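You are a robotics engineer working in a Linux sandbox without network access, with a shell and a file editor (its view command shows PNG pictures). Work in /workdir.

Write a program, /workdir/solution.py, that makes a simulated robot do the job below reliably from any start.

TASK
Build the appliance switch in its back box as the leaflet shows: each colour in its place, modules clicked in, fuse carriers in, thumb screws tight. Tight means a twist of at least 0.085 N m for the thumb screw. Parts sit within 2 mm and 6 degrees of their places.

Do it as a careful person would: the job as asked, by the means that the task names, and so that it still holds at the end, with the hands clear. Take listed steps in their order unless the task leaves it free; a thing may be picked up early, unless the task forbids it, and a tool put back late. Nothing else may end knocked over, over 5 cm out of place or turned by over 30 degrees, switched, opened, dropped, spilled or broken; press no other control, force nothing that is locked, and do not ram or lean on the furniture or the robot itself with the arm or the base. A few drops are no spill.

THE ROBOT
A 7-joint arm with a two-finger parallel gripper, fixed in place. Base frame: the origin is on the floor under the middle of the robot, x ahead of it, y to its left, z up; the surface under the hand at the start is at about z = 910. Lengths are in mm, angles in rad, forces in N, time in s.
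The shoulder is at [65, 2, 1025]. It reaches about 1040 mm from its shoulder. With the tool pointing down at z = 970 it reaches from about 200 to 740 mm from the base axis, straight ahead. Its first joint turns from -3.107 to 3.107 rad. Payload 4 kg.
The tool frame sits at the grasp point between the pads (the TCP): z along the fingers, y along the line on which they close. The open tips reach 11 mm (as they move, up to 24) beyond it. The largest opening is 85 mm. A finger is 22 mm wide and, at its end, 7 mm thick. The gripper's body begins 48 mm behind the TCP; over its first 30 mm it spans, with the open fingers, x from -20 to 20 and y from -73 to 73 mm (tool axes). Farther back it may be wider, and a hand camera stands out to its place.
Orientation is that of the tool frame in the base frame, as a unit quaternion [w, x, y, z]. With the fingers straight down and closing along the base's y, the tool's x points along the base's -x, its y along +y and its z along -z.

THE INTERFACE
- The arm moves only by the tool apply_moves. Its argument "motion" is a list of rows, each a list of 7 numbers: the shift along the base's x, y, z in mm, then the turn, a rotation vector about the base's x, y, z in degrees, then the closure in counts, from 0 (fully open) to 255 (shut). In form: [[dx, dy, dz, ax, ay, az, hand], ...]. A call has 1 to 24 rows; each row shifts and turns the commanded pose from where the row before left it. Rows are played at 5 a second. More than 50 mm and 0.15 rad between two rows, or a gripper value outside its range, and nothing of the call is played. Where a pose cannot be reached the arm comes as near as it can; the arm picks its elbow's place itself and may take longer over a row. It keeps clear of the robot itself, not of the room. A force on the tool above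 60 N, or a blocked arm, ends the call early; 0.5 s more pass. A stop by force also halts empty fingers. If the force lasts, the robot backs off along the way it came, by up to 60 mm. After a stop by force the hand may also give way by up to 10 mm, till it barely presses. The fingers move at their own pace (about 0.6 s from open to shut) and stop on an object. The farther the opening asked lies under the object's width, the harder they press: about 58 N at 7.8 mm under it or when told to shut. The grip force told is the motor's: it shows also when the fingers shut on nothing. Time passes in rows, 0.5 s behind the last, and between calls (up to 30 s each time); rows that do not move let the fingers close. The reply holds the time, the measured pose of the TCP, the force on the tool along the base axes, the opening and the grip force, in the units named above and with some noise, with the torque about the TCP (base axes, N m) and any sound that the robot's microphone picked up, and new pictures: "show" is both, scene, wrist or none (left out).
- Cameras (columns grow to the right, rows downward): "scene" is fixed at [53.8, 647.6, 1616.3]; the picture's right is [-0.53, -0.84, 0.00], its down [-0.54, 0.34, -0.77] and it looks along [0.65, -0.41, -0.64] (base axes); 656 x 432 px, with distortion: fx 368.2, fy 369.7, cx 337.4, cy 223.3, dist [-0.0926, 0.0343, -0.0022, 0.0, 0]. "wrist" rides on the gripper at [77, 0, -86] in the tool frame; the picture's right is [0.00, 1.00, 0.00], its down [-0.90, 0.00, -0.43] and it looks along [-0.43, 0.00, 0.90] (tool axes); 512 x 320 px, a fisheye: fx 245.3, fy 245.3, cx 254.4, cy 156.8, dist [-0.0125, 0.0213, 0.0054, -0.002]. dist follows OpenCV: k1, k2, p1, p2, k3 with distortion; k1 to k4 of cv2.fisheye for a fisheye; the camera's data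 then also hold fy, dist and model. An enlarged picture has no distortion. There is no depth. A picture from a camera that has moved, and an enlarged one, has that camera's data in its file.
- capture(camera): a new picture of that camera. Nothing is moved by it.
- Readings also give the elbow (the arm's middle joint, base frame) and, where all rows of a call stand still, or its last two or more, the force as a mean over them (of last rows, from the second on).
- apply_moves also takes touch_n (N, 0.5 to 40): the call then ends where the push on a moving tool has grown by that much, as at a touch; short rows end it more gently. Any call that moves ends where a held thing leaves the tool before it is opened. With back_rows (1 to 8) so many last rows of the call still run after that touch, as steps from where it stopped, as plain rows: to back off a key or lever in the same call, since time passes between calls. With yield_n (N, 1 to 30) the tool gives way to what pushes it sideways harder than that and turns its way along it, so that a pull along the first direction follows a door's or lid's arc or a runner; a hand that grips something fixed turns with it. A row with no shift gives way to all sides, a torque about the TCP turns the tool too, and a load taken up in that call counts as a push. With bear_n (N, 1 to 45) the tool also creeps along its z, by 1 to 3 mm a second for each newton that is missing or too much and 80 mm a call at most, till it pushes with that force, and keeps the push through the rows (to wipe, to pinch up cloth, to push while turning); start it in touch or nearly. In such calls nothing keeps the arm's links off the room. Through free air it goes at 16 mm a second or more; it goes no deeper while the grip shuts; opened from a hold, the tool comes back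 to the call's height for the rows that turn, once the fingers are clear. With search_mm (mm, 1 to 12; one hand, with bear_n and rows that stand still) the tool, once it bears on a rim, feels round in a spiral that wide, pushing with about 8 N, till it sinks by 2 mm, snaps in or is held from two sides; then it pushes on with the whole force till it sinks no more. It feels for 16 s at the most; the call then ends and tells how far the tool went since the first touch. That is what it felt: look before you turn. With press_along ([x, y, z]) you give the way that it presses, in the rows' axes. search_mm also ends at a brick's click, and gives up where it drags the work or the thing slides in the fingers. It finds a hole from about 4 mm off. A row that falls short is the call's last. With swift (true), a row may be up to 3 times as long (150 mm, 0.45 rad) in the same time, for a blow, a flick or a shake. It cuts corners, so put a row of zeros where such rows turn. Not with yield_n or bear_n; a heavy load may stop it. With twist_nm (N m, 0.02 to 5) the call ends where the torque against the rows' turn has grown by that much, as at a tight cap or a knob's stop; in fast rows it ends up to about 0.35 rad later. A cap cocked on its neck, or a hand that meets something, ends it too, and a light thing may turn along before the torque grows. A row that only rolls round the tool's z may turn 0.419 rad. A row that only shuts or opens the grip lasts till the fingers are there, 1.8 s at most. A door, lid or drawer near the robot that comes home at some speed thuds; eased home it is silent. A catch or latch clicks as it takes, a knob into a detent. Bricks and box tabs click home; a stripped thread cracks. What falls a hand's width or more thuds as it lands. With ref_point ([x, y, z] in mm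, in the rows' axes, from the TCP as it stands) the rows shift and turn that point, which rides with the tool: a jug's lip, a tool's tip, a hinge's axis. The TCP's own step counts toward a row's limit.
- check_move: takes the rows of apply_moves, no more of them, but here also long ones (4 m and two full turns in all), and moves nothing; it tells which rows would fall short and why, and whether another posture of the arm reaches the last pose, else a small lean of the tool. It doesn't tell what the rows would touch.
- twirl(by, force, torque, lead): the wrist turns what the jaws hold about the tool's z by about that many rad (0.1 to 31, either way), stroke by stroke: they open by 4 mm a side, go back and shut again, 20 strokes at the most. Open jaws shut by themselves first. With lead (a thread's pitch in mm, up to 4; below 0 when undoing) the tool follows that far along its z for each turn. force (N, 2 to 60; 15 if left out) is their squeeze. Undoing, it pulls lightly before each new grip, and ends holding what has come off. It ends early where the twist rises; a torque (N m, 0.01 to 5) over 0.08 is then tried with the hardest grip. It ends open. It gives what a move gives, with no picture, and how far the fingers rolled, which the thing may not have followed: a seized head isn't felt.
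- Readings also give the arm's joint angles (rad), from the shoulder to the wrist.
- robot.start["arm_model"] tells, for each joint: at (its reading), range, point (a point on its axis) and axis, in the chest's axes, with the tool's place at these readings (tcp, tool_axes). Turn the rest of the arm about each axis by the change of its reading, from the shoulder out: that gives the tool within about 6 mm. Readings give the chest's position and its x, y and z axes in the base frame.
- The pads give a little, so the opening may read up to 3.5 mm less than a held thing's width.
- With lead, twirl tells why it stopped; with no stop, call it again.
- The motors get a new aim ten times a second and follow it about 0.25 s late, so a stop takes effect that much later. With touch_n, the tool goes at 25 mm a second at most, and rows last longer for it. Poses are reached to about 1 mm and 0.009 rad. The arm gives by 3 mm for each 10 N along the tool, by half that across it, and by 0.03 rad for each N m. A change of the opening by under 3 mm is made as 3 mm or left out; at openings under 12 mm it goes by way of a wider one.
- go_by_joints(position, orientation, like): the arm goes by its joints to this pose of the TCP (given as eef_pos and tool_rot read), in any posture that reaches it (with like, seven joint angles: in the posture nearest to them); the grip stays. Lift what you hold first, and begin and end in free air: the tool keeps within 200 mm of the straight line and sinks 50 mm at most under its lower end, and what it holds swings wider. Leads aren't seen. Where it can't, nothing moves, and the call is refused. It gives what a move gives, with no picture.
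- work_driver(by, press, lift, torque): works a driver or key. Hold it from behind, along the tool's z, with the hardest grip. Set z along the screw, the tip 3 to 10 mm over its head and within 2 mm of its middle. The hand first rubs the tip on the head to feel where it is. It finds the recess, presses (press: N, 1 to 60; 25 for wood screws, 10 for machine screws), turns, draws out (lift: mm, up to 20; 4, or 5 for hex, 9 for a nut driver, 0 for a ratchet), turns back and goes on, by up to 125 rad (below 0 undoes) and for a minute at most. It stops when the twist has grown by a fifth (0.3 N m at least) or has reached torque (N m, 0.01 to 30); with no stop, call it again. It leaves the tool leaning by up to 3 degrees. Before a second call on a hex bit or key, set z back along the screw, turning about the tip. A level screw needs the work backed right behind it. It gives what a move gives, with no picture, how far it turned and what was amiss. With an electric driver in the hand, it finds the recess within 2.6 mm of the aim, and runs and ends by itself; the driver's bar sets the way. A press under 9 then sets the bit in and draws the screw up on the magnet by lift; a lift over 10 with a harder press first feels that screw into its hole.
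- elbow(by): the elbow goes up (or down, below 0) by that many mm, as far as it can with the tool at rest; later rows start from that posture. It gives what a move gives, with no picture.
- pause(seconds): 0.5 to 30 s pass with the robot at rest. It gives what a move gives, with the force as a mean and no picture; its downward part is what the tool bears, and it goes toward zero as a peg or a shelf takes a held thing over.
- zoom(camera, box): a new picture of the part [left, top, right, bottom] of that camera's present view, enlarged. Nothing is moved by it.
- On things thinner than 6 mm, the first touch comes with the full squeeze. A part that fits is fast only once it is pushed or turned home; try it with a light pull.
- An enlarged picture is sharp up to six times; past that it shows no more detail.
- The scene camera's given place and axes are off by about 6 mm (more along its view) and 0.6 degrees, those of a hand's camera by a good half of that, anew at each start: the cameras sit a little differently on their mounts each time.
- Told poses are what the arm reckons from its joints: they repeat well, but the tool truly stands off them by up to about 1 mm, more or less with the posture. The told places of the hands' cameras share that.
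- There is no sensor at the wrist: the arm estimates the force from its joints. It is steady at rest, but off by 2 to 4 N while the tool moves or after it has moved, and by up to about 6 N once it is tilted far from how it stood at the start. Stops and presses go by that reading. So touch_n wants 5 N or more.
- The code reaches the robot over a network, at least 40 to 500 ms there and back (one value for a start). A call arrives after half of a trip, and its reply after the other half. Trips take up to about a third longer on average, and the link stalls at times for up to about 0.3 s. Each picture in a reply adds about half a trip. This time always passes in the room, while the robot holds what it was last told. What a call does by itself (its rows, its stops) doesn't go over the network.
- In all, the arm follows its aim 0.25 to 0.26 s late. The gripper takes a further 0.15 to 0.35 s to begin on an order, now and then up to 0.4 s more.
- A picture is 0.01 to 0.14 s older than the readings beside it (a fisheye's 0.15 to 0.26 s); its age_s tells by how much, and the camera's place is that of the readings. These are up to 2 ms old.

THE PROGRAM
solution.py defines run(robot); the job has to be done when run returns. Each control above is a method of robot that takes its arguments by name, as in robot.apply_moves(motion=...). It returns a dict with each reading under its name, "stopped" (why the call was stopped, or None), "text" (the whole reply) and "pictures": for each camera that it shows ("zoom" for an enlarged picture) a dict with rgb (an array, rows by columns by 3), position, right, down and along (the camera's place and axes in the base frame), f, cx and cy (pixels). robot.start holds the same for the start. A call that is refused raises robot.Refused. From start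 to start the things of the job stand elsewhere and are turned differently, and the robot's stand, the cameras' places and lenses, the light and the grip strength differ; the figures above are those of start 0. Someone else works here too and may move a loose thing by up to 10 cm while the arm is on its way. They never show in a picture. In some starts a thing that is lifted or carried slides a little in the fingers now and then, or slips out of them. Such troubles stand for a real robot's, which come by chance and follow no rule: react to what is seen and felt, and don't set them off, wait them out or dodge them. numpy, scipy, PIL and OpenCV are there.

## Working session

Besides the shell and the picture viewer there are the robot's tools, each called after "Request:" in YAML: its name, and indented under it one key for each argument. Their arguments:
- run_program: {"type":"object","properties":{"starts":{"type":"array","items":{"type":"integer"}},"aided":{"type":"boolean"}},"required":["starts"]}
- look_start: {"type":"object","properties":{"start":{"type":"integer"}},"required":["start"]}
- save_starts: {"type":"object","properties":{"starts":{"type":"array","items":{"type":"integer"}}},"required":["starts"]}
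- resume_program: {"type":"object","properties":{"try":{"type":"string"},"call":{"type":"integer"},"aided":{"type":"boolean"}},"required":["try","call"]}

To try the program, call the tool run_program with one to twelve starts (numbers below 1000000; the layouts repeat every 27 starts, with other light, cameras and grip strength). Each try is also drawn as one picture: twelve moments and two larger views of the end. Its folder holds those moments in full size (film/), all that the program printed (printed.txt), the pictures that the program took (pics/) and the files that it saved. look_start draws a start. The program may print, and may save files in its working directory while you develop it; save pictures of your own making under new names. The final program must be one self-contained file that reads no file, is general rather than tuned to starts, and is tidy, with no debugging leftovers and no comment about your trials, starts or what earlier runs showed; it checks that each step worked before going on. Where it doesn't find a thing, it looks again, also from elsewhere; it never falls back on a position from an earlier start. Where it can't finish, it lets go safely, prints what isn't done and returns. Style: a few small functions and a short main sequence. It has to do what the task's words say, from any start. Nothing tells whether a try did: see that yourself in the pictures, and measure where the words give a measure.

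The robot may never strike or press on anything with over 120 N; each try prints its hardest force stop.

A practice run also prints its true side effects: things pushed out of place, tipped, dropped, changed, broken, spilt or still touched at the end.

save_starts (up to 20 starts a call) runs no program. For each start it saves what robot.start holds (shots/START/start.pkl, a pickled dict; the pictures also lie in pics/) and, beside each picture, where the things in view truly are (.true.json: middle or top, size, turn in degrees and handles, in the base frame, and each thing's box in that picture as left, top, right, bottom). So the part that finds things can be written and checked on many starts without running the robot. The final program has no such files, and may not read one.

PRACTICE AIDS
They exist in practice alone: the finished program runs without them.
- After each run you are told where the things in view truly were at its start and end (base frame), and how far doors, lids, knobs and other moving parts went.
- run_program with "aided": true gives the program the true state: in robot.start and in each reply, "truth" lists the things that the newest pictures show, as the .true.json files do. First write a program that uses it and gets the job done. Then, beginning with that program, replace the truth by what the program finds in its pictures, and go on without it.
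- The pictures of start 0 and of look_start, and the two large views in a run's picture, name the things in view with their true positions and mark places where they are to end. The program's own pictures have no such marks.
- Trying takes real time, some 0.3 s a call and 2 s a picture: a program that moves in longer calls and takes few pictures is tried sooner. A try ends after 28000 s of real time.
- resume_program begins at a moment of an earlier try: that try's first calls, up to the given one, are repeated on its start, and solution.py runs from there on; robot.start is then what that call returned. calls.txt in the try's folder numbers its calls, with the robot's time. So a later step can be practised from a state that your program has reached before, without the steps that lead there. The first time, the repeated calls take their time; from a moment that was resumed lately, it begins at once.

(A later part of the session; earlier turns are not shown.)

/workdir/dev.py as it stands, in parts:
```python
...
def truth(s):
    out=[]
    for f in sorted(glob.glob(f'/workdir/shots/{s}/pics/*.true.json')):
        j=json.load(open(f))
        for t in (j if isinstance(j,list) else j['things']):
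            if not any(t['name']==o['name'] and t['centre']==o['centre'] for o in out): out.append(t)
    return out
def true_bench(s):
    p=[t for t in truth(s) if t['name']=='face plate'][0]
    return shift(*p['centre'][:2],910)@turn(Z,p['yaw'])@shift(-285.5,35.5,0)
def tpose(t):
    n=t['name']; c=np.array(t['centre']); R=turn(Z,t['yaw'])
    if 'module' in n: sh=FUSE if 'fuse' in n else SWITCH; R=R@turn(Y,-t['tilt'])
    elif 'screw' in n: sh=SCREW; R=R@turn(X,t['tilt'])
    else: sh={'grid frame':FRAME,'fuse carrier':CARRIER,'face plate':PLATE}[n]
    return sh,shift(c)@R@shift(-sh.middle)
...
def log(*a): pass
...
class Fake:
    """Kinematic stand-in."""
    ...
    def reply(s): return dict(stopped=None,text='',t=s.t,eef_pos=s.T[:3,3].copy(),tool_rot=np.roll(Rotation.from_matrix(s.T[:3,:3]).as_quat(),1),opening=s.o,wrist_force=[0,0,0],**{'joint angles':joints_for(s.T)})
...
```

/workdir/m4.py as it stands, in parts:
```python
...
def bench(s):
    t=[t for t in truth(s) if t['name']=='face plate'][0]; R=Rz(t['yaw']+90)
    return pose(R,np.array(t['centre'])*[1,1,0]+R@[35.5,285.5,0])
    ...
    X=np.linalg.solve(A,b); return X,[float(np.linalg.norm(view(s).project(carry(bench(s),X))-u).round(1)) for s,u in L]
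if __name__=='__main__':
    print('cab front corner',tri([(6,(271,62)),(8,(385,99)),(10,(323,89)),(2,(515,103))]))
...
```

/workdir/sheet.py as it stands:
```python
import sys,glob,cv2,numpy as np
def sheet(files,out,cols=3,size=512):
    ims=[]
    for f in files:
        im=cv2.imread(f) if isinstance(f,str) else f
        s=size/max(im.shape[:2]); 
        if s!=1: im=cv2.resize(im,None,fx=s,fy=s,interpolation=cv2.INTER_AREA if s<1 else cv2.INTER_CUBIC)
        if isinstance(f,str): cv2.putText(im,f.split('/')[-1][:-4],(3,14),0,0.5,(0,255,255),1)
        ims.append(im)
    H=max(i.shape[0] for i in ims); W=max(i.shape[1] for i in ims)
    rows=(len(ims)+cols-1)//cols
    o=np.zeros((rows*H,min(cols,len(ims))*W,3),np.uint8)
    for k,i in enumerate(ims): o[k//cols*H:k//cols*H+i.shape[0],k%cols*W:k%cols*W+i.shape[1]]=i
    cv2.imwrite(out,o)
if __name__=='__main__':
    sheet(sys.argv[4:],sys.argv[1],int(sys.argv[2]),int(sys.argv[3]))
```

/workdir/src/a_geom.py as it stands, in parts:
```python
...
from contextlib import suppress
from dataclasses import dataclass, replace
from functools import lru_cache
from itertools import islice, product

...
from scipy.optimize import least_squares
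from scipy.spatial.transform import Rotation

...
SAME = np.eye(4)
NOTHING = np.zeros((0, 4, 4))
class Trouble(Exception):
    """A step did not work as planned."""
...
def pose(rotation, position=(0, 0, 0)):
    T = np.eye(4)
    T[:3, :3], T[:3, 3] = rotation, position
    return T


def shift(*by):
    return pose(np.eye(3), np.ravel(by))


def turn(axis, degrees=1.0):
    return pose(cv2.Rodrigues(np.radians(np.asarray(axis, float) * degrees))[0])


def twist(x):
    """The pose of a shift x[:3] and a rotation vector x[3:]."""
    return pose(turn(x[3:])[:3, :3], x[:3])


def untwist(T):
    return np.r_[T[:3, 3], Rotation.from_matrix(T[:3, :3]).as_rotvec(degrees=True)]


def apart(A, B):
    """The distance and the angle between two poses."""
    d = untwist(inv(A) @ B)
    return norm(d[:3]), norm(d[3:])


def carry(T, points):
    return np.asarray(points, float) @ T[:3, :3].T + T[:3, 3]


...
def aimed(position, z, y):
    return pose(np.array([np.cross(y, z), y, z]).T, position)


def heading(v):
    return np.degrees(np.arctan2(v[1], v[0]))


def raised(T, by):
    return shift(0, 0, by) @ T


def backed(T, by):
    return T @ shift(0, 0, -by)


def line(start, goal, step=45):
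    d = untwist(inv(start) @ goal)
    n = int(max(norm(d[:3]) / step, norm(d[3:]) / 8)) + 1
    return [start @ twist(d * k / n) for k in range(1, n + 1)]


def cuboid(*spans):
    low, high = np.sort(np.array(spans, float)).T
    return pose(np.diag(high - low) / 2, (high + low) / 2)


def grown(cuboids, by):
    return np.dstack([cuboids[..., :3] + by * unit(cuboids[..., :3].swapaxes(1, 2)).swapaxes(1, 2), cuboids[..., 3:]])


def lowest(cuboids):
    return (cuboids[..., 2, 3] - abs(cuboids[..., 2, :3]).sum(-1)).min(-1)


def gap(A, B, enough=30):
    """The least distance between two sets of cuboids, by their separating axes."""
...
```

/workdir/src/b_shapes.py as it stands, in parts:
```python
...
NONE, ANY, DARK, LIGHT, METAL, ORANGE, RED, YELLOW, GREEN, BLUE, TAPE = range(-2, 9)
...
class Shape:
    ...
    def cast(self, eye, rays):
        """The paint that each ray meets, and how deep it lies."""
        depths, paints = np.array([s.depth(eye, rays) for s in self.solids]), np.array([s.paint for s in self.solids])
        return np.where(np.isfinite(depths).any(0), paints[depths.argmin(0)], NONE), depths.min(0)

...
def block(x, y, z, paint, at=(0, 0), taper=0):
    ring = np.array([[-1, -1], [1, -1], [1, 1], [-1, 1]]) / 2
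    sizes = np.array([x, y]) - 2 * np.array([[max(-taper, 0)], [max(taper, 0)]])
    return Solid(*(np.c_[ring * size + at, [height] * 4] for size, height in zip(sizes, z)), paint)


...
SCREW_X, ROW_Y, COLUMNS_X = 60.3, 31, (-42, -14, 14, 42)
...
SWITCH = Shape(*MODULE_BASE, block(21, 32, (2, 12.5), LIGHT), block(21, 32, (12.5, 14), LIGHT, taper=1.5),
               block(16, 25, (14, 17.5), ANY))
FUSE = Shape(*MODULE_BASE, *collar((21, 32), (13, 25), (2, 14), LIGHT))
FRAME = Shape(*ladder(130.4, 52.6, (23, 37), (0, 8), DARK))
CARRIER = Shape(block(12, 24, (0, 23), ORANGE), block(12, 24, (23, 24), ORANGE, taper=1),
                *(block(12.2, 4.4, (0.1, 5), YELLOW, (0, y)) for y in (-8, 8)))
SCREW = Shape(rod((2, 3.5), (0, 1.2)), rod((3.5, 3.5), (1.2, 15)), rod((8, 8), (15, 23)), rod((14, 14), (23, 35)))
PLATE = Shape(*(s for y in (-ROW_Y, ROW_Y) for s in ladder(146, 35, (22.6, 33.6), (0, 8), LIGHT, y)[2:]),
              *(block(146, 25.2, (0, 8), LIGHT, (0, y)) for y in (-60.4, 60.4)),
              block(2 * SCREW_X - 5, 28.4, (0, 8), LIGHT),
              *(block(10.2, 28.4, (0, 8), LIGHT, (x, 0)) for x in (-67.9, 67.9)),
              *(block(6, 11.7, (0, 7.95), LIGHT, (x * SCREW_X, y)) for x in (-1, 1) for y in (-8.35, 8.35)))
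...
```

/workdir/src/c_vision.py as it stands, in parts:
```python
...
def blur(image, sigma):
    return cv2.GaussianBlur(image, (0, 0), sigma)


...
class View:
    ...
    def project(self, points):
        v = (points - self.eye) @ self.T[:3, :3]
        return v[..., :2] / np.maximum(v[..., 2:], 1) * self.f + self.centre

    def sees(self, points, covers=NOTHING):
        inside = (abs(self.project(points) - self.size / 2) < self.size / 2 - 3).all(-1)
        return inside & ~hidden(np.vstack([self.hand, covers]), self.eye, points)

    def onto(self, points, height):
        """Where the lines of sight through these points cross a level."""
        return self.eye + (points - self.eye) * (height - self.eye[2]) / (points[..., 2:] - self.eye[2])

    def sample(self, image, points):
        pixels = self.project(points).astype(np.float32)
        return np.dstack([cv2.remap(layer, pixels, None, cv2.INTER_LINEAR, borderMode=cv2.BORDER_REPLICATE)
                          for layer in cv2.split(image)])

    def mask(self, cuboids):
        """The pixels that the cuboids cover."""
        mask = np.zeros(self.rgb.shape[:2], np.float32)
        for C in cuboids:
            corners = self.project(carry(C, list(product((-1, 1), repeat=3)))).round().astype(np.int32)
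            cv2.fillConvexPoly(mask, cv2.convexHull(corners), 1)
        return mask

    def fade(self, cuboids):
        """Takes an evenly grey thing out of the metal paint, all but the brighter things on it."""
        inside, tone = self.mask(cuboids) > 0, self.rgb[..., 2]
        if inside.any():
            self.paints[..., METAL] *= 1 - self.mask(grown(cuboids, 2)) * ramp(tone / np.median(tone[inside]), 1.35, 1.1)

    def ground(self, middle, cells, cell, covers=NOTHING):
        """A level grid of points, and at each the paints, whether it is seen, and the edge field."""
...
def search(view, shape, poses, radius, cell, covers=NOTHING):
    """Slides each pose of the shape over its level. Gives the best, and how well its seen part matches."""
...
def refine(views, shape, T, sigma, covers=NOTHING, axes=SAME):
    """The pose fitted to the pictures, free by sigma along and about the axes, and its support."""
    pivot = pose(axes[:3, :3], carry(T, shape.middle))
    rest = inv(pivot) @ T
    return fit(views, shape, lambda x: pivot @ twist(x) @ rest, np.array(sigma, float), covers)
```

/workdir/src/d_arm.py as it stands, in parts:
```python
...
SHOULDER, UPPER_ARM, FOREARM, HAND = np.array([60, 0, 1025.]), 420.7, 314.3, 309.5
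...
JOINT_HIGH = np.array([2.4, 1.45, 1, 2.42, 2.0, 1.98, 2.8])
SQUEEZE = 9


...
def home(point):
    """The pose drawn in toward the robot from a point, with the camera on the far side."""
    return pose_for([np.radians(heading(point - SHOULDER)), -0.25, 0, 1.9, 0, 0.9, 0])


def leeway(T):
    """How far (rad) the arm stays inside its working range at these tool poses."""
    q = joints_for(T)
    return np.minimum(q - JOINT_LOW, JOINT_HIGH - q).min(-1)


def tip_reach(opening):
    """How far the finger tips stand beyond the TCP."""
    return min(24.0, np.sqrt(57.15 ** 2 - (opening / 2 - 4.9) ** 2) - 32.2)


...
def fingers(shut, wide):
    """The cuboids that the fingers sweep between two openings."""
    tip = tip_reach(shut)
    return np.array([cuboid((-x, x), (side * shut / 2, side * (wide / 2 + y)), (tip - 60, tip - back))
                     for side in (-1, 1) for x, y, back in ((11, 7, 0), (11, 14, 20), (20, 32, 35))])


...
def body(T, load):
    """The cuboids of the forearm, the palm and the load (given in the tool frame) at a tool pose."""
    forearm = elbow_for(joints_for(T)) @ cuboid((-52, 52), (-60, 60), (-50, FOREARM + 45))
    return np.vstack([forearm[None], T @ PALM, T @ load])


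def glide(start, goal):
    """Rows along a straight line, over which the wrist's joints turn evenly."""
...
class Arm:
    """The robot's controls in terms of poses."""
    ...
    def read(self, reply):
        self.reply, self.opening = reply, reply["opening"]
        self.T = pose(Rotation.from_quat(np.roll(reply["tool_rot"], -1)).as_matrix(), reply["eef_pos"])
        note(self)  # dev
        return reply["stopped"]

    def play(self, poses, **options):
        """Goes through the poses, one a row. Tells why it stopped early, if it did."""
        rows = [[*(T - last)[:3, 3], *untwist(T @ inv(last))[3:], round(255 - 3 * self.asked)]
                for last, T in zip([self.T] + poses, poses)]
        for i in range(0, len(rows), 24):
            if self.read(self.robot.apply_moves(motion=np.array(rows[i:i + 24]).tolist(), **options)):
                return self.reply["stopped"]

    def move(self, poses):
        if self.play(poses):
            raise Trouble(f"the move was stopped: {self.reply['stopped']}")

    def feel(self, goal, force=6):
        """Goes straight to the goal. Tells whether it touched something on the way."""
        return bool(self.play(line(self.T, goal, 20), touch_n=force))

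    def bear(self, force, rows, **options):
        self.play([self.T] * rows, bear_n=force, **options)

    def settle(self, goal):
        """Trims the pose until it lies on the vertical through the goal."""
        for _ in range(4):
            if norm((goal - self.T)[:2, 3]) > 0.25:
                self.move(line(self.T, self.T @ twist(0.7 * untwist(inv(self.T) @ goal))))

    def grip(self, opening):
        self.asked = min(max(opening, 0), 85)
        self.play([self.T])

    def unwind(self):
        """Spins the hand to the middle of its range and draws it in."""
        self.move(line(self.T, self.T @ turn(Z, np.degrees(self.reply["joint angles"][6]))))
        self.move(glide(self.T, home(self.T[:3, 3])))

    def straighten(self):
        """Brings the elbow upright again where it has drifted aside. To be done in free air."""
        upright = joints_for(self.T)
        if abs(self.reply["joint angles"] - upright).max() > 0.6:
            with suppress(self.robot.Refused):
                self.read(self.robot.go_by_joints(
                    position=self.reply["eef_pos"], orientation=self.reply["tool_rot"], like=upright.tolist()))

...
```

```bash
cd /workdir; python3 - <<'E'
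import re
s=open('src/b_shapes.py').read()
s=s[:s.index('TAPES = ')]+'''PLATE_STAND = shift(285.5, -35.5, 22)
BENCH = Shape(*(block(20, 35, (0, 18), TAPE, (x, y)) for x in (-97, 97) for y in (-60, 60)),
              block(137, 132, (20, 50), METAL),
              *(block(146, 26, (22, 30), LIGHT, PLATE_STAND[:2, 3] + (0, y)) for y in (-60, 0, 60)),
              *(block(19, 96, (22, 30), LIGHT, PLATE_STAND[:2, 3] + (x, 0)) for x in (-63, 63)))
LEAFLET, LEAFLET_FOOT = (Shape(block(430, 6, (0, height), LIGHT, (0, 3))) for height in (305, 60))
'''
open('src/b_shapes.py','w').write(s)

s=open('src/a_geom.py').read()
s=s.replace("from itertools import islice, product","from itertools import product").replace("from dataclasses import dataclass, replace","from dataclasses import dataclass")
s=s.replace("from scipy.spatial","from scipy.sparse import csgraph, csr_matrix\nfrom scipy.spatial")
open('src/a_geom.py','w').write(s)

s=open('src/d_arm.py').read()
s=s.replace("SQUEEZE = 9\n","")
s=s[:s.index("    def feel(")]+'''    def feel(self, goal, force=6):
        """Goes straight toward the goal until it touches something. Gives the way that is left."""
        self.play(line(self.T, goal, 20), touch_n=force)
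        return apart(self.T, goal)[0]

    def bear(self, force, rows, **options):
        """Pushes straight down."""
        self.play([self.T] * rows, bear_n=force, press_along=[0, 0, -1], **options)

    def settle(self, goal):
        """Goes to the goal and trims the pose until it lies on the vertical through it."""
        self.move(line(self.T, goal))
        for _ in range(4):
            if norm((goal - self.T)[:2, 3]) > 0.25 or apart(self.T, goal)[1] > 0.35:
                self.move([self.T @ twist(0.7 * untwist(inv(self.T) @ goal))])

'''+s[s.index("    def grip("):]
s=s.replace('''        """Spins the hand to the middle of its range and draws it in."""
        self.move(line(self.T, self.T @ turn(Z, np.degrees(self.reply["joint angles"][6]))))
        self.move(glide(self.T, home(self.T[:3, 3])))
''','''        """Spins the hand to the middle of its range."""
        for _ in range(2):
            self.move(line(self.T, self.T @ turn(Z, np.degrees(self.reply["joint angles"][6]) * 0.9)))
''')
open('src/d_arm.py','w').write(s)
E
cat > src/e_kinds.py <<'E'
# ---------------------------------------------------------------- the parts

@dataclass(frozen=True, eq=False)
class Grasp:
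    T: np.ndarray  # the tool's pose in the part's frame
    width: float
    cost: float


@dataclass(frozen=True, eq=False)
class Kind:
    name: str
    shape: Shape
    rests: tuple  # the ways in which it can lie, each with the period of its turn about the vertical
    steady: int  # how many of those it may be put down in
    grasps: list  # to move it about
    finals: list  # to put it into its seat
    host: Shape  # what it goes into
    entry: float  # how far above its seat it meets the host
    push: float = 0
    proud: float = 0  # how far above its seat it is let go
    period: int = 360  # the turn that leaves it the same in its seat


@dataclass(eq=False)
class Part:
    kind: Kind
    T: np.ndarray
    seated: bool = False
    sure: bool = False  # whether it has been seen from close by

    @property
    def middle(self):
        return carry(self.T, self.kind.shape.middle)

    @property
    def cuboids(self):
        return self.T @ self.kind.shape.cuboids


def grasps(point, across, width, way=-Z, tilts=(0,), cost=0):
    """Grasps that close along across, and come in along way with the fingers' leading corners to the point."""
    found = []
    for tilt, y in product(tilts, (across, -across)):
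        z = carry(turn(across, tilt), way)
        side = z - (z @ way) * way
        found.append(Grasp(aimed(point + 11 * (side - norm(side) * way) - tip_reach(width) * z, z, y), width, cost))
    return found


def all_round(centre, across, width, reach, cost=0):
    return [grasp for way in (X, Y, Z, -X, -Y, -Z) if not way @ across
            for grasp in grasps(centre + reach * way, across, width, way, (-45, -20, 0, 20, 45), cost)]


def module(name, shape):
    top = shape.corners[:, 2].max()
    return Kind(name, shape, ((turn(Y, -84.3), 360), (SAME, 180), (turn(X, 81.5), 360), (turn(Y, 180), 180)), 2,
                all_round(Z, Y, 42, 8) + all_round(Z, X, 26, 8, 0.3) + all_round((top - 22) / 2 * Z, Z, top + 22, 7, 1.5),
                grasps(3 * Z, Y, 32), FRAME, entry=22, push=40)


SLANTS = (-35, -18, 0, 18, 35)
MODULES, FUSES = module("module", FUSE), module("fuse module", FUSE)
SWITCHES = {paint: module(f"{name} switch", SWITCH)
            for paint, name in ((RED, "red"), (BLUE, "blue"), (GREEN, "green"), (YELLOW, "yellow"))}
FRAMES = Kind("grid frame", FRAME, ((SAME, 180),), 1,
              [g for x, width in ((-14, 33), (0, 61), (14, 33)) for g in grasps(x * X + 1.5 * Z, X, width, -Z, SLANTS)]
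              + [g for x in (-50, -25, 0, 25, 50) for g in grasps(x * X + 1.5 * Z, Y, 52.6, -Z, SLANTS, abs(x) / 50)],
              grasps(1.5 * Z, X, 61), BOX, entry=7.6, push=10, period=180)
PLATE_GRASPS = [g for y in (-ROW_Y, ROW_Y) for g in grasps(np.array([14, y, 2.5]), X, 33.4)]
PLATES = Kind("face plate", PLATE, ((SAME, 180),), 1,
              [g for y in (-ROW_Y, ROW_Y) for g in grasps(np.array([14, y, 1.5]), X, 33.4, -Z, (-18, 18), 1)],
              PLATE_GRASPS, BOX, entry=17.5, proud=11.5)
SCREW_HEAD = 29 * Z - 5.4 * Y
SCREWS = Kind("thumb screw", SCREW, ((turn(X, 90), 360), (turn(X, 110), 360), (turn(X, 180), 1)), 1,
              grasps(SCREW_HEAD, X, 14, -Y, (-45, -22, 0, 22)) + grasps(17.5 * Z - 5.4 * Y, Z, 35, -Y, SLANTS, 1.5)
              + grasps(2 * Z - 5.4 * Y, X, 3.5, -Y, (-45,), 2),
              grasps(SCREW_HEAD, X, 14, -Y, (45, 60)), PLATE, entry=15, proud=5, period=20)
CARRIERS = Kind("fuse carrier", CARRIER, ((SAME, 180), (turn(Y, 90), 90)), 2,
                all_round(12 * Z, Y, 24, 4) + all_round(12 * Z, X, 12, 4), grasps(15 * Z, Y, 24), FUSE,
                entry=12, push=25, period=180)
BOXES = Kind("back box", BOX, (), 0, [], [], None, 0)

LEVEL = 49.5  # of the grid frames' top
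STEPS = ([(FRAMES, shift(0, y, LEVEL - 8)) for y in (ROW_Y, -ROW_Y)]
         + [(SWITCHES[paint], shift(x, y, LEVEL))
            for paint, x, y in ((RED, -42, ROW_Y), (BLUE, 14, ROW_Y), (GREEN, -42, -ROW_Y), (YELLOW, 14, -ROW_Y))]
         + [(FUSES, shift(x, y, LEVEL)) for y in (ROW_Y, -ROW_Y) for x in (-14, 42)]
         + [(PLATES, shift(0, 0, LEVEL))]
         + [(SCREWS, shift(x, 0, LEVEL - 7)) for x in (-SCREW_X, SCREW_X)]
         + [(CARRIERS, shift(x, y, LEVEL + 2)) for y in (ROW_Y, -ROW_Y) for x in (-14, 42)])


def laid(shape, R, point):
    """The shape turned by R, with its middle over the point and its underside level with it."""
    T = R @ shift(-shape.middle)
    return shift(point - carry(T, shape.corners)[:, 2].min() * Z) @ T
E
cat > src/f_room.py <<'E'
# ---------------------------------------------------------------- the room

TOP_HEIGHT = 910
TOP = cuboid((-2000, 2000), (-2000, 2000), (-200, -2))
ROOM = np.array([cuboid((-2000, 2000), (445, 900), (0, 900)), cuboid((-2000, 310), (95, 900), (495, 900))])
FIXTURES = np.array([cuboid((-96, 96), (-90, 90), (0, 18)), cuboid((232, 339), (-102, 31), (0, 22)),
                     cuboid((233, 317), (75, 106), (0, 22)), cuboid((-700, -432), (0, 300), (0, 115)),
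                     cuboid((-470, -430), (-108, -68), (0, 20)), cuboid((-700, -485), (-140, 0), (0, 90))])
LEAFLET_LEAN = turn(X, -29.5)
SQUEEZE, LOOSE, WIDE = -9, 7, 12  # openings beyond a part's width: to hold it, to let go, to come at it
HOVER = 60


class Cell:
    """The arm and what is known of the things around it. A held part's pose is kept in the tool frame."""

    def __init__(self, robot):
        self.arm, self.parts, self.held, self.grasp, self.bench = Arm(robot), [], None, None, SAME
        self.leaflet = shift(0, 205, 0) @ LEAFLET_LEAN @ cuboid((-400, 400), (0, 60), (0, 320))

    @property
    def loose(self):
        return [part for part in self.parts if not part.seated]

    def things(self, *without):
        """The cuboids of all that stands on the work top."""
        return np.vstack([self.bench @ FIXTURES, [self.bench @ self.leaflet],
                          *(part.cuboids for part in self.parts if part not in without)])

    def obstacles(self, *without):
        return np.vstack([[self.bench @ TOP], self.bench @ ROOM, self.things(*without)])

    def load(self):
        """The cuboids of the fingers and of what they hold, in the tool frame."""
        openings = sorted((round(self.arm.opening), round(self.arm.asked)))
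        return np.vstack([fingers(*openings), self.held.cuboids if self.held else NOTHING])

    def route(self, goal):
        """Free rows from the tool to the goal, or None."""
        start, load, obstacles = self.arm.T, self.load(), self.obstacles()
        margin = min(25, *(gap(body(T, load), obstacles) - 1 for T in (start, goal)))
        slack = min(0, *leeway(np.array([start, goal]))) - 0.04
        between = [[], [home(goal[:3, 3])], [home(start[:3, 3]), home(goal[:3, 3])]]
        for vias, height in product(between, (0, 100, 140, 180)):
            over = [raised(T, max(0, self.bench[2, 3] + height - T[2, 3])) for T in (start, goal)]
            corners = [start, over[0], *vias, over[1], goal]
            legs = [glide(a, b) for a, b in zip(corners, corners[1:]) if max(apart(a, b)) > 0.01] or [[goal]]
            rows = [T for leg in legs for T in leg + leg[-1:]]
            halfway = [a @ twist(untwist(inv(a) @ b) / 2) for a, b in zip([start] + rows, rows)]
            if leeway(np.array(rows)).min() > slack and all(
                    gap(body(T, load), obstacles) > margin for T in rows + halfway):
                return rows + [goal]

    def travel(self, goal):
        rows = self.route(goal)
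        if not rows:
            raise Trouble("there is no free way")
        self.arm.move(rows)

    def look(self, point, distance, radius, lean=(30, 0, 0)):
        """A view of the point. The tool leans outward, leans sideways and is spun about as given."""
        load, obstacles, options = self.load(), self.obstacles(), []
        radial = turn(Z, heading(point - SHOULDER))
        for *angles, share in product(range(0, 61, 15), range(-30, 31, 15), range(-120, 121, 30), (1, 0.8)):
            R = radial @ turn(Y, -angles[0]) @ turn(X, 180 + angles[1]) @ turn(Z, angles[2]) @ self.arm.camera
            T = pose(R[:3, :3], point - distance * share * R[:3, 2]) @ inv(self.arm.camera)
            options.append((norm(np.subtract(angles, lean) / (15, 15, 30)) + 8 * (1 - share), T))
        for _, T in sorted(options, key=lambda option: option[0]):
            if leeway(T) > 0.1 and gap(body(T, load), obstacles) > 20 and self.route(T):
                self.travel(T)
                return self.arm.view(point, radius)
        raise Trouble("there is no place to look from")
E
cat > src/g_sight.py <<'E'
# ---------------------------------------------------------------- finding things

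def identify(view, part, covers):
    """Sets a module's kind by the colour of its rocker, if the rocker's place is in sight."""
    eye = carry(inv(part.T), view.eye)
    points = np.stack(np.meshgrid(np.linspace(-7, 7, 8), np.linspace(-11, 11, 8), (15, 16, 17)), -1).reshape(1, -1, 3)
    seen = (SWITCH.cast(eye, points[0] - eye)[0] == ANY) & view.sees(carry(part.T, points[0]), covers)
    if seen.sum() > 10:
        shares = view.sample(view.paints, carry(part.T, points))[0, seen].mean(0)
        paint = max(SWITCHES, key=lambda paint: shares[paint])
        part.kind = SWITCHES[paint] if shares[paint] > 0.12 else FUSES
        part.share = round(float(shares[paint]), 2), int(seen.sum())  # dev


def locate(view, part, poses, radius, covers):
    """Moves the part to where the picture shows it, near one of the poses. Tells whether it is there."""
    shape = part.kind.shape
    T, match = search(view, shape, poses, radius, 0.6 + shape.radius / 40, covers)
    part.match, part.support = match, 0  # dev
    if match < 0.25:
        return False
    T, support = refine([view], shape, T, (1.5, 1.5, 0.3, 0.5, 0.5, 2 if shape.radius > 50 else 5), covers)
    part.support = support  # dev
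    if support < 0.35:
        return False
    part.T, part.sure = T, part.sure or norm(view.eye - part.middle) < 240
    if part.kind.host is FRAME:
        identify(view, part, covers)
    return True


SIGNS = ((PLATES, (LIGHT,), 60, 0.6), (CARRIERS, (ORANGE,), 5, 0.45), (MODULES, (DARK, LIGHT), 12, 0.8),
         (FRAMES, (DARK,), 18, 0.3), (SCREWS, (METAL,), 5, 0.45))


def discover(cell, view, kind, paints, size, least):
    """Adds the parts of a kind that show in the picture, where its paints are not those of a known thing."""
    shape, level = kind.shape, cell.bench[2, 3]
    grid = view.ground(view.onto(view.eye + view.T[:3, 2], level), 130, 2)[0]
    free = view.sees(grid) & (abs(carry(inv(cell.bench), grid)[..., :2] - (-20, 85)) < (410, 220)).all(-1)
    beneath = [part for part in cell.loose if kind is SCREWS and part.kind is FRAMES]
    for frame in beneath:
        view.fade(frame.cuboids)
    signs, untried = view.paints[..., paints].max(2), np.ones(free.shape)
    for _ in range(12):
        covers = cell.things(*beneath)
        heat = view.sample(signs * (1 - view.mask(grown(covers, 3))), grid)[..., 0] * free
        heat = (blur(heat, size / 3) - (kind is SCREWS) * blur(view.sample(signs, grid)[..., 0], 8) / 2) * untried
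        if heat.max() < least:
            break
        seed = grid[np.unravel_index(heat.argmax(), heat.shape)]
        untried *= norm(grid - seed, axis=2) > shape.radius
        poses = [laid(shape, pose(cell.bench[:3, :3]) @ turn(Z, angle - 90) @ rest, view.onto(seed, level + 8) - 8 * Z)
                 for rest, period in kind.rests for angle in range(0, period, 6 if shape.radius > 50 else 15)]
        part = Part(kind, poses[0])
        with suppress(Trouble):
            if locate(view, part, poses, 0.8 * shape.radius, covers) and in_sight(view, part, NOTHING):
                cell.parts.append(part)
                log('  new', show(cell, part))  # dev


def in_sight(view, part, covers):
    return view.sees(carry(part.T, part.kind.shape.corners), covers).mean() > 0.8


def observe(cell, view, target=None):
    """Brings what is known of the loose parts up to date with the picture."""
    for part in cell.loose:
        covers = cell.things(part, *(p for p in cell.loose if part.kind is SCREWS and p.kind is FRAMES))
        if part is target or in_sight(view, part, covers):
            with suppress(Trouble):
                if not locate(view, part, [part.T], 6, covers):
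                    cell.parts.remove(part)
                log('  seen' if part in cell.parts else '  gone', show(cell, part))  # dev
    for sign in SIGNS:
        if sum(p.kind is sign[0] and p.seated for p in cell.parts) < max(1, sum(kind is sign[0] for kind, _ in STEPS)):
            discover(cell, view, *sign)


def missing(cell):
    """The kinds of which fewer parts are known than the job needs."""
    kinds = [kind for kind, _ in STEPS]
    return {kind for kind in kinds if sum(part.kind is kind for part in cell.parts) < kinds.count(kind)}


def survey(cell, lean=(45, 0, 0), thorough=False):
    """Looks over the work top, nearest places first, and then closely at what is in doubt."""
    points = [carry(cell.bench, (x, y, 10)) for x in (-350, -185, -20, 145, 310) for y in (-30, 175)]
    point = cell.arm.T[:3, 3]
    while points and (thorough or missing(cell)):
        point = points.pop(norm(np.array(points) - point, axis=1).argmin())
        observe(cell, cell.look(point, 330, 190, lean))
    for part in cell.loose:
        if part in cell.parts and (part.kind is MODULES or part.kind in (SCREWS, FRAMES) and not part.sure):
            observe(cell, cell.look(part.middle, 190, part.kind.shape.radius + 40), part)


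def calibrate(cell):
    """Finds how the camera sits on the hand and where the box stands, from views all round it."""
    views, fits, corners = [], [], np.array([[x, y, 45] for x in (-65, 65) for y in (-65, 65)])
    for lean in ((30, 0, 0), (0, 0, 120), (0, 0, 0), (0, 0, -120), (45, 0, -60)):
        views.append(cell.look(carry(cell.bench, 45 * Z), 210, 110, lean))
        T, support = refine(views[-1:], BOX, fits[0] if fits else cell.bench,
                            (3, 3, 3, 0.3, 0.3, 0.7) if fits else (8, 8, 3, 0.3, 0.3, 1.5))
        log('calib', untwist(inv(cell.bench) @ T), support)  # dev
        if support < 0.4:
            raise Trouble("the back box was not found")
        fits.append(T)
    sigma = np.array([3, 3, 3, 0.4, 0.4, 0.4, 20, 20, 1, 0.01, 0.01, 5])

    def misses(x):
        return np.hstack([x / sigma, *(2 * (
            view.project(carry(view.T @ inv(twist(x[:6])) @ inv(view.T) @ cell.bench @ twist(x[6:]), corners))
            - view.project(carry(T, corners))).ravel() for view, T in zip(views, fits))])

    x = least_squares(misses, 0 * sigma, loss="soft_l1").x
    log('mount', x, abs(misses(x)[12:]).reshape(len(views), -1).max(1) / 2)  # dev
    cell.arm.camera, cell.bench = cell.arm.camera @ twist(x[:6]), cell.bench @ twist(x[6:])


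def place_leaflet(cell, view):
    poses = [cell.bench @ shift(-45, 240, 0) @ turn(Z, angle) @ LEAFLET_LEAN for angle in range(-10, 11, 2)]
    T, support = refine([view], LEAFLET, search(view, LEAFLET_FOOT, poses, 220, 4)[0], (4, 4, 0.2, 0.5, 0.5, 1))
    log('leaflet', untwist(inv(cell.bench) @ T @ inv(LEAFLET_LEAN)), support)  # dev
    if support > 0.6:
        cell.leaflet = inv(cell.bench) @ T @ cuboid((-222, 222), (-6, 40), (0, 312))


def find_bench(cell):
    """Finds the box, the face plate's stand and the leaflet."""
    arm, sightings = cell.arm, []
    arm.unwind()
    for pan in (0, -40, 40):
        ahead = SHOULDER * (1, 1, 0) + carry(turn(Z, pan), 430 * X) + TOP_HEIGHT * Z
        arm.move(glide(arm.T, home(ahead)) + [home(ahead)] * 2)
        arm.straighten()
        view = arm.view(carry(arm.T @ arm.camera, 400 * Z), 1000)
        poses = [laid(BENCH, turn(Z, pan + angle), ahead) for angle in range(-120, -59, 3)]
        sightings.append((*search(view, BENCH, poses, 330, 3), view))
        log('lookout', pan, untwist(sightings[-1][0]), sightings[-1][1])  # dev
    for cell.bench, _, view in sorted(sightings, key=lambda sighting: -sighting[1]):
        with suppress(Trouble):
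            cell.parts = [Part(BOXES, cell.bench, True)]
            place_leaflet(cell, view)
            calibrate(cell)
            cell.parts = [Part(BOXES, cell.bench, True), Part(PLATES, cell.bench @ PLATE_STAND)]
            return
    raise Trouble("the back box was not found")
E
cat > src/h_plan.py <<'E'
# ---------------------------------------------------------------- planning

def resting_places(cell, part):
    """Poses for the part at a few places of the work top that have room and are in easy reach."""
    things, shape, spots = cell.things(part), part.kind.shape, []
    points = carry(cell.bench, [(x, y, 0) for x in range(-380, 201, 20) for y in range(-80, 201, 20)])
    merits = np.array([gap(shift(point)[None] @ cuboid((-1, 1), (-1, 1), (0, 40)), things, shape.radius + 50)
                       - abs(norm((point - SHOULDER)[:2]) - 460) / 8 - norm(point - part.middle) / 25 for point in points])
    for _ in range(5):
        spots.append(points[merits.argmax()])
        merits[norm(points - spots[-1], axis=1) < 70] = -np.inf
    poses = [laid(shape, turn(Z, angle) @ rest, spot)
             for spot in spots for rest, _ in part.kind.rests[:part.kind.steady] for angle in range(0, 360, 30)]
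    return [T for T in poses if gap(T @ shape.cuboids, things) > 12]


def clearance(cell, tool, load, *without):
    """How much room the hand has at a grasp and on its way in."""
    if lowest(tool @ load) < cell.bench[2, 3] + 0.3:
        return 0
    obstacles = cell.obstacles(*without)
    return min(gap(tool @ load, obstacles[1:]),
               *(gap(body(T, NOTHING), obstacles) - 6 for T in (tool, backed(tool, HOVER))))


def way_out(cell, part, tool):
    """Rows that take the gripped part up, sliding it out first where something overhangs it; or None."""
    things, cuboids = cell.things(part, *beneath(cell, part)), grown(part.cuboids, -1.5)
    for length, angle in [(0, 0), *product((20, 40, 60), range(0, 360, 45))]:
        aside = length * turn(Z, angle)[:3, 0]
        moves = [shift(2 * Z + aside * k / 4) for k in range(1, 5)] + [shift(z * Z + aside) for z in (8, 14, 20, 30, 45)]
        if all(gap(M @ cuboids, things) > min(length / 5, 0 if M[2, 3] < 10 else 4) for M in moves) and all(
                leeway(M @ tool) > 0 for M in moves):
            return [M @ tool for M in moves[0 if length else 4:]]


def beneath(cell, part):
    return [other for other in cell.loose if part.kind is SCREWS and other.kind is FRAMES]


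def crowding(cell, part, T, grasp, opening):
    """The cost of the hand's closeness to other things when it has the part at this pose."""
    room = clearance(cell, T @ grasp.T, fingers(grasp.width, grasp.width + opening), part, *beneath(cell, part))
    return 3 / room if room > 0.5 else np.inf


def effort(tools):
    """The cost of tool poses by their tilt and their reach."""
    spare = np.minimum.reduce([leeway(T) for T in (tools, backed(tools, HOVER), raised(tools, 45))])
    return np.where((spare > 0.02) & (tools[..., 2, 2] < -0.3), 2 + tools[..., 2, 2] + 3 * (0.25 - spare).clip(0), np.inf)


def plan(cell, part, seat=None):
    """The first hop on the cheapest way of a part into its seat, or else to any free place: the grasp,
    the pose to put it in, and whether that is the last. Poses and grasps are the nodes of a graph."""
    kind, places = part.kind, resting_places(cell, part)
    seats = [] if seat is None else [raised(seat @ turn(Z, angle), kind.proud + 1) for angle in range(0, 360, kind.period)]
    poses, choices = np.array([part.T, *seats, *places]), kind.finals + kind.grasps
    costs = effort(poses[:, None] @ np.array([grasp.T for grasp in choices])) + [grasp.cost for grasp in choices]
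    costs[1:len(seats) + 1, len(kind.finals):] = np.inf
    unchecked, n = np.ones(costs.shape, bool), len(poses)
    while True:
        rows, columns = np.nonzero(np.isfinite(costs))
        graph = csr_matrix((costs[rows, columns], (rows, columns + n)), (n + len(choices),) * 2)
        totals, before = csgraph.dijkstra(graph, False, 0, True)
        path = [1 + totals[1:len(seats) + 1 if seats else n].argmin()]
        if np.isinf(totals[path[0]]):
            raise Trouble("there is no way to take it")
        while path[0]:
            path.insert(0, before[path[0]])
        edges = [(min(pair), max(pair) - n) for pair in zip(path, path[1:])]
        if not any(unchecked[edge] for edge in edges):
            log('plan', kind.name, [(int(p), int(g), round(float(costs[p, g]), 1)) for p, g in edges], (~unchecked).sum())  # dev
            return choices[path[1] - n], poses[path[2]], len(path) == 3
        for p, g in filter(unchecked.__getitem__, edges):
            unchecked[p, g] = False
            costs[p, g] += crowding(cell, part, poses[p], choices[g], LOOSE if 0 < p <= len(seats) else WIDE)
E
cat > /tmp/p1.py <<'E'
from dev import *
import dev
def setup(s):
    cell=Cell(Fake(s)); cell.bench=B=true_bench(s); cell.parts=[Part(BOXES,B,True)]
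    cell.leaflet=shift(0,290,0)@LEAFLET_LEAN@cuboid((-222,222),(-6,40),(0,312))
    for t in truth(s):
        n=t['name']
        k=[k for k,_ in STEPS if k.name in n]
        if not k: continue
        sh,T=tpose(t); k=k[0]
        if k is SCREWS:
            pass
        T=shift(0,0,B[2,3]+(22 if k is PLATES else 0)-carry(T,sh.corners)[:,2].min())@T
        cell.parts.append(Part(k,T))
    return cell
if __name__=='__main__':
  for s in map(int,sys.argv[1:]):
    cell=setup(s); out=[]; t0=time.time(); worst=0
    for kind,seat in STEPS:
        seat=cell.bench@seat; c=[p for p in cell.loose if p.kind is kind]
        if not c: out.append('-'); continue
        part=c[0]; hops=''
        try:
            for _ in range(5):
                t=time.time(); g,T,last=plan(cell,part,seat); worst=max(worst,time.time()-t)
                tool=part.T@g.T; w=way_out(cell,part,tool)
                hops+=f"{g.width:.0f}/{np.degrees(np.arccos(-tool[2,2])):.0f}>{np.degrees(np.arccos(-(T@g.T)[2,2].clip(-1))):.0f}"+('' if w and len(w)==5 else 'S' if w else 'X')+' '
                part.T=T
                if last: break
        except Trouble: hops+='FAIL'
        part.T,part.seated=seat,True; out.append(kind.name[:1]+kind.name.split()[-1][:1]+':'+hops.replace('/0>0',''))
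    print(s,round(time.time()-t0),round(worst,1),'|'.join(out))
E
python3 /tmp/p1.py 0 1 2 3
```

```text
Traceback (most recent call last):
  File "/tmp/p1.py", line 25, in <module>
    t=time.time(); g,T,last=plan(cell,part,seat); worst=max(worst,time.time()-t)
                            ~~~~^^^^^^^^^^^^^^^^
  File "/workdir/src/h_plan.py", line 59, in plan
    costs = effort(poses[:, None] @ np.array([grasp.T for grasp in choices])) + [grasp.cost for grasp in choices]
            ~~~~~~^^^^^^^^^^^^^^^^^^^^^^^^^^^^^^^^^^^^^^^^^^^^^^^^^^^^^^^^^^^
  File "/workdir/src/h_plan.py", line 49, in effort
    spare = np.minimum.reduce([leeway(T) for T in (tools, backed(tools, HOVER), raised(tools, 45))])
                               ~~~~~~^^^
  File "/workdir/src/d_arm.py", line 38, in leeway
    q = joints_for(T)
  File "/workdir/src/d_arm.py", line 15, in joints_for
    forearm = Rotation.from_euler("ZY", np.stack([pan, lean + bend], -1)).as_matrix()
              ~~~~~~~~~~~~~~~~~~~^^^^^^^^^^^^^^^^^^^^^^^^^^^^^^^^^^^^^^^^
  File "scipy/spatial/transform/_rotation.pyx", line 1428, in scipy.spatial.transform._rotation.Rotation.from_euler
  File "scipy/spatial/transform/_rotation.pyx", line 541, in scipy.spatial.transform._rotation._format_angles
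ValueError: Expected `angles` to be at most 2-dimensional with width equal to number of axes specified, got (35, 82, 2) for shape
```

```bash
cd /workdir; python3 - <<'E'
s=open('src/d_arm.py').read()
s=s.replace('''    forearm = Rotation.from_euler("ZY", np.stack([pan, lean + bend], -1)).as_matrix()
    M = np.swapaxes(forearm, -1, -2) @ (T[..., :3, :3] * [-1, -1, 1])
''','''    forearm = Rotation.from_euler("ZY", np.c_[pan.ravel(), np.ravel(lean + bend)]).inv().as_matrix()
    M = forearm.reshape(*pan.shape, 3, 3) @ (T[..., :3, :3] * [-1, -1, 1])
''')
open('src/d_arm.py','w').write(s)
E
(python3 /tmp/p1.py 0 1 2 3 4 5 6 > /tmp/o1 2>&1 &  python3 /tmp/p1.py 7 8 9 10 11 12 13 > /tmp/o2 2>&1; wait); cat /tmp/o1 /tmp/o2 | cut -c1-600
```

```text
0 6 0.5 gf:61 |gf:61 |rs:FAIL|bs:FAIL|gs:42/39>45 32 |ys:42/39>45 32 |fm:FAIL|fm:42/39>45 32 |fm:42/16>70S 32 |fm:42/14>70 32 |fp:33 |ts:14/1>0 14/45>45 |-|fc:FAIL|fc:FAIL|fc:24 |fc:12/20>20 24 
1 8 0.7 gf:61 |gf:61 |rs:FAIL|bs:42/6>6 42/39>45 32 |gs:42/6>6 42/39>45 32 |ys:42/39>45 32 |fm:FAIL|fm:42/6>6 42/39>45 32 |fm:42/39>45 32 |fm:42/39>45 32 |fp:33 |ts:14/22>22 14/45>45 |-|fc:12/20>20 24 |fc:FAIL|fc:24 |fc:12/20>20 24 
2 7 0.6 gf:61 |gf:61 |rs:FAIL|bs:FAIL|gs:42/14>14 42/39>45 32 |ys:42/6>6 42/39>45 32 |fm:FAIL|fm:FAIL|fm:42/6>6 42/39>45 32 |fm:42/14>14 42/39>45 32 |fp:33 |ts:14 14/45>45 |-|fc:FAIL|fc:FAIL|fc:24 |fc:12 24 
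3 9 1.1 gf:53/18>18 61 |gf:61 |rs:FAIL|bs:42/6>6 42/39>45 32 |gs:42/39>45 32 |ys:FAIL|fm:42/14>14 42/39>45 32 |fm:FAIL|fm:36/21>21 42/39>45 32 |fm:42/39>45 32 |fp:33 |ts:14 14/45>45 |-|fc:FAIL|fc:24 |fc:24 |fc:24 
4 4 0.3 gf:61 |gf:61 |rs:FAIL|bs:FAIL|gs:42/6>6 42/39>45 32 |ys:42/6>6 42/39>45 32 |fm:FAIL|fm:FAIL|fm:42/14>70 32 |fm:42/39>45 32 |fp:33 |ts:FAIL|-|fc:FAIL|fc:FAIL|fc:24/20>20 24 |fc:FAIL
5 11 0.8 gf:61 |gf:53/35>35S 61 |rs:42/39>45 32 |bs:40/6>6 42/39>45 32 |gs:42/39>45 32 |ys:42/14>14 42/39>45 32 |fm:42/14>14 42/39>45 32 |fm:42/26>26 42/39>45 32 |fm:36/45>45 42/39>45 32 |fm:42/39>45 32 |fp:33 |ts:14/22>22 14/45>45 |-|fc:12/20>20 24 |fc:24 |fc:24 |fc:24 
6 10 0.7 gf:33/18>18S 61 |gf:33/18>18 61 |rs:42/39>45 32 |bs:42/39>45 32 |gs:42/39>45 32 |ys:42/26>26 42/39>45 32 |fm:36/21>21 42/39>45 32 |fm:42/39>45 32 |fm:42/14>14 42/39>45 32 |fm:42/14>70 32 |fp:33 |ts:35/18>18 14/45>45 |-|fc:24 |fc:12/20>20 24 |fc:24 |fc:24/20>20 24 
7 5 0.4 gf:61 |gf:61 |rs:FAIL|bs:FAIL|gs:42/14>70 32 |ys:42/39>45 32 |fm:FAIL|fm:FAIL|fm:42/14>70 32 |fm:42/39>45 32 |fp:33 |ts:14/22>22 14/45>45 |-|fc:FAIL|fc:FAIL|fc:FAIL|fc:24 
8 9 0.7 gf:61 |gf:53/18>18X 61S |rs:42/26>26 42/39>45 32 |bs:42/39>45 32 |gs:42/6>6 42/39>45 32 |ys:42/6>6 42/39>45 32 |fm:42/26>26 42/39>45 32 |fm:42/6>6 42/39>45 32 |fm:42/6>6 42/39>45 32 |fm:42/39>45 32 |fp:33 |ts:14/4>22 14/45>45 |-|fc:24/20>20 24 |fc:24 |fc:24 |fc:24 
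9 7 0.7 gf:61 |gf:33/35>35 61 |rs:42/14>14 42/39>45 32 |bs:42/26>26 42/39>45 32 |gs:FAIL|ys:FAIL|fm:42/14>14 42/39>45 32 |fm:42/39>45 32 |fm:42/39>45 32 |fm:42/14>70 32 |fp:33 |ts:14 14/45>45 |-|fc:24 |fc:24 |fc:FAIL|fc:24 
10 9 0.8 gf:33/35>35X 61 |gf:61 |rs:FAIL|bs:40/6>6 42/39>45 32 |gs:42/39>45 32 |ys:42/26>26 42/39>45 32 |fm:42/14>70 32 |fm:FAIL|fm:42/6>6 42/39>45 32 |fm:42/39>45 32 |fp:33 |ts:14/1>0 14/45>45 |-|fc:12/20>20 24 |fc:FAIL|fc:24 |fc:24 
11 10 0.8 gf:61 |gf:61/18>18X 61 |rs:40/21>21 42/39>45 32 |bs:42/6>6 42/39>45 32 |gs:42/39>45 32 |ys:42/51>51 42/39>45 32 |fm:42/6>6 42/39>45 32 |fm:42/39>45 32 |fm:42/14>14 42/39>45 32 |fm:42/6>6 42/39>45 32 |fp:33 |ts:14/14>22 14/45>45 |-|fc:12/20>20 24 |fc:24 |fc:24/20>20 24 |fc:24 
12 7 0.7 gf:61 |gf:33/18>18 61 |rs:FAIL|bs:FAIL|gs:FAIL|ys:42/14>14 42/39>45 32 |fm:FAIL|fm:FAIL|fm:42/39>45 32 |fm:42/26>26 42/39>45 32 |fp:33 |ts:14/22>22 14/45>45 |-|fc:FAIL|fc:24 |fc:24 |fc:12 24 
13 9 0.8 gf:61 |gf:61/18>18 61 |rs:42/39>45 32 |bs:42/6>6 42/39>45 32 |gs:42/14>70 32 |ys:42/6>6 42/39>45 32 |fm:42/39>45 32 |fm:42/14>70 32 |fm:42/6>6 42/39>45 32 |fm:42/39>45 32 |fp:33 |ts:35/35>35 14/45>45 |-|fc:12 24 |fc:24 |fc:24/20>20 24 |fc:24 
```

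```bash
cd /workdir; python3 - <<'E'
s=open('src/d_arm.py').read()
s=s.replace("cuboid((-52, 52), (-60, 60), (-50, FOREARM + 45))","cuboid((-48, 48), (-58, 58), (-50, FOREARM + 15))")
open('src/d_arm.py','w').write(s)
s=open('src/f_room.py').read()
s=s.replace("ROOM = np.array([cuboid((-2000, 2000), (445, 900), (0, 900)), cuboid((-2000, 310), (95, 900), (495, 900))])",
"""ROOM = np.array([cuboid((-2000, 2000), (445, 900), (0, 900)), cuboid((-2000, 310), (128, 900), (498, 900)),
                 cuboid((-2000, 310), (95, 900), (525, 900))])""")
open('src/f_room.py','w').write(s)
E
(python3 /tmp/p1.py 0 1 2 3 4 5 6 > /tmp/o1 2>&1 &  python3 /tmp/p1.py 7 8 9 10 11 12 13 > /tmp/o2 2>&1; wait); cat /tmp/o1 /tmp/o2 | sed 's#42/39>45 32#U#g' | cut -c1-600
```

```text
0 6 0.9 gf:61 |gf:61 |rs:U |bs:U |gs:U |ys:U |fm:42/6>6 U |fm:U |fm:42/16>70S 32 |fm:42/14>70 32 |fp:33 |ts:14/1>0 14/45>45 |-|fc:24 |fc:24 |fc:24 |fc:12/20>20 24 
1 9 0.8 gf:61 |gf:61 |rs:40/21>21 U |bs:42/6>6 U |gs:42/6>6 U |ys:U |fm:42/14>70S 32 |fm:42/6>6 U |fm:U |fm:U |fp:33 |ts:14/22>22 14/45>45 |-|fc:12/20>20 24 |fc:FAIL|fc:24 |fc:12/20>20 24 
2 11 0.8 gf:61 |gf:61 |rs:42/26>26 U |bs:40/21>21 U |gs:42/14>14 U |ys:42/6>6 U |fm:U |fm:42/6>6 U |fm:42/6>6 U |fm:42/14>14 U |fp:33 |ts:14 14/45>45 |-|fc:24/45>45 24 |fc:24 |fc:24 |fc:12 24 
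3 11 1.0 gf:53/18>18 61 |gf:61 |rs:42/6>6 U |bs:42/6>6 U |gs:U |ys:FAIL|fm:42/14>14 U |fm:42/6>6 U |fm:36/21>21 U |fm:U |fp:33 |ts:14 14/45>45 |-|fc:FAIL|fc:24 |fc:24 |fc:24 
4 9 0.6 gf:61 |gf:61 |rs:42/14>70 32 |bs:U |gs:42/6>6 U |ys:42/6>6 U |fm:FAIL|fm:42/6>6 U |fm:42/14>70 32 |fm:U |fp:33 |ts:FAIL|-|fc:12/20>20 24 |fc:24/20>20 24 |fc:24/20>20 24 |fc:FAIL
5 9 0.8 gf:61 |gf:53/35>35S 61 |rs:U |bs:40/6>6 U |gs:U |ys:42/14>14 U |fm:42/14>14 U |fm:42/26>26 U |fm:36/45>45 U |fm:U |fp:33 |ts:14/22>22 14/45>45 |-|fc:12/20>20 24 |fc:24 |fc:24 |fc:24 
6 8 0.9 gf:33/18>18S 61 |gf:33/18>18 61 |rs:U |bs:U |gs:U |ys:42/26>26 U |fm:36/21>21 U |fm:U |fm:42/14>14 U |fm:42/14>70 32 |fp:33 |ts:35/18>18 14/45>45 |-|fc:24 |fc:12/20>20 24 |fc:24 |fc:24/20>20 24 
7 6 0.7 gf:61 |gf:61 |rs:U |bs:42/14>70 32 |gs:42/14>70 32 |ys:U |fm:U |fm:42/26>26 U |fm:42/14>70 32 |fm:U |fp:33 |ts:14/22>22 14/45>45 |-|fc:24 |fc:24 |fc:FAIL|fc:24 
8 9 0.8 gf:61 |gf:53/18>18X 61S |rs:42/26>26 U |bs:U |gs:42/6>6 U |ys:42/6>6 U |fm:42/26>26 U |fm:42/6>6 U |fm:42/6>6 U |fm:U |fp:33 |ts:14/4>22 14/45>45 |-|fc:24/20>20 24 |fc:24 |fc:24 |fc:24 
9 7 0.7 gf:61 |gf:33/35>35 61 |rs:42/14>14 U |bs:42/26>26 U |gs:FAIL|ys:FAIL|fm:42/14>14 U |fm:U |fm:U |fm:42/14>70 32 |fp:33 |ts:14 14/45>45 |-|fc:24 |fc:24 |fc:FAIL|fc:24 
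10 10 1.0 gf:33/35>35X 61 |gf:61 |rs:U |bs:40/6>6 U |gs:U |ys:42/26>26 U |fm:42/14>70 32 |fm:42/14>14 U |fm:42/6>6 U |fm:U |fp:33 |ts:14/1>0 14/45>45 |-|fc:12/20>20 24 |fc:24 |fc:24 |fc:24 
11 11 0.8 gf:61 |gf:61/18>18X 61 |rs:40/21>21 U |bs:42/6>6 U |gs:U |ys:42/51>51 U |fm:42/6>6 U |fm:U |fm:42/14>14 U |fm:42/6>6 U |fp:33 |ts:14/14>22 14/45>45 |-|fc:12/20>20 24 |fc:24 |fc:24/20>20 24 |fc:24 
12 12 1.0 gf:61 |gf:33/18>18 61 |rs:42/14>14 U |bs:40/6>6 U |gs:FAIL|ys:42/14>14 U |fm:42/26>26 U |fm:42/6>6 U |fm:U |fm:42/26>26 U |fp:33 |ts:14/22>22 14/45>45 |-|fc:24/20>20 24 |fc:24 |fc:24 |fc:12 24 
13 8 0.7 gf:61 |gf:61/18>18 61 |rs:U |bs:42/6>6 U |gs:42/14>70 32 |ys:42/6>6 U |fm:U |fm:42/14>70 32 |fm:42/6>6 U |fm:U |fp:33 |ts:35/35>35 14/45>45 |-|fc:12 24 |fc:24 |fc:24/20>20 24 |fc:24 
```

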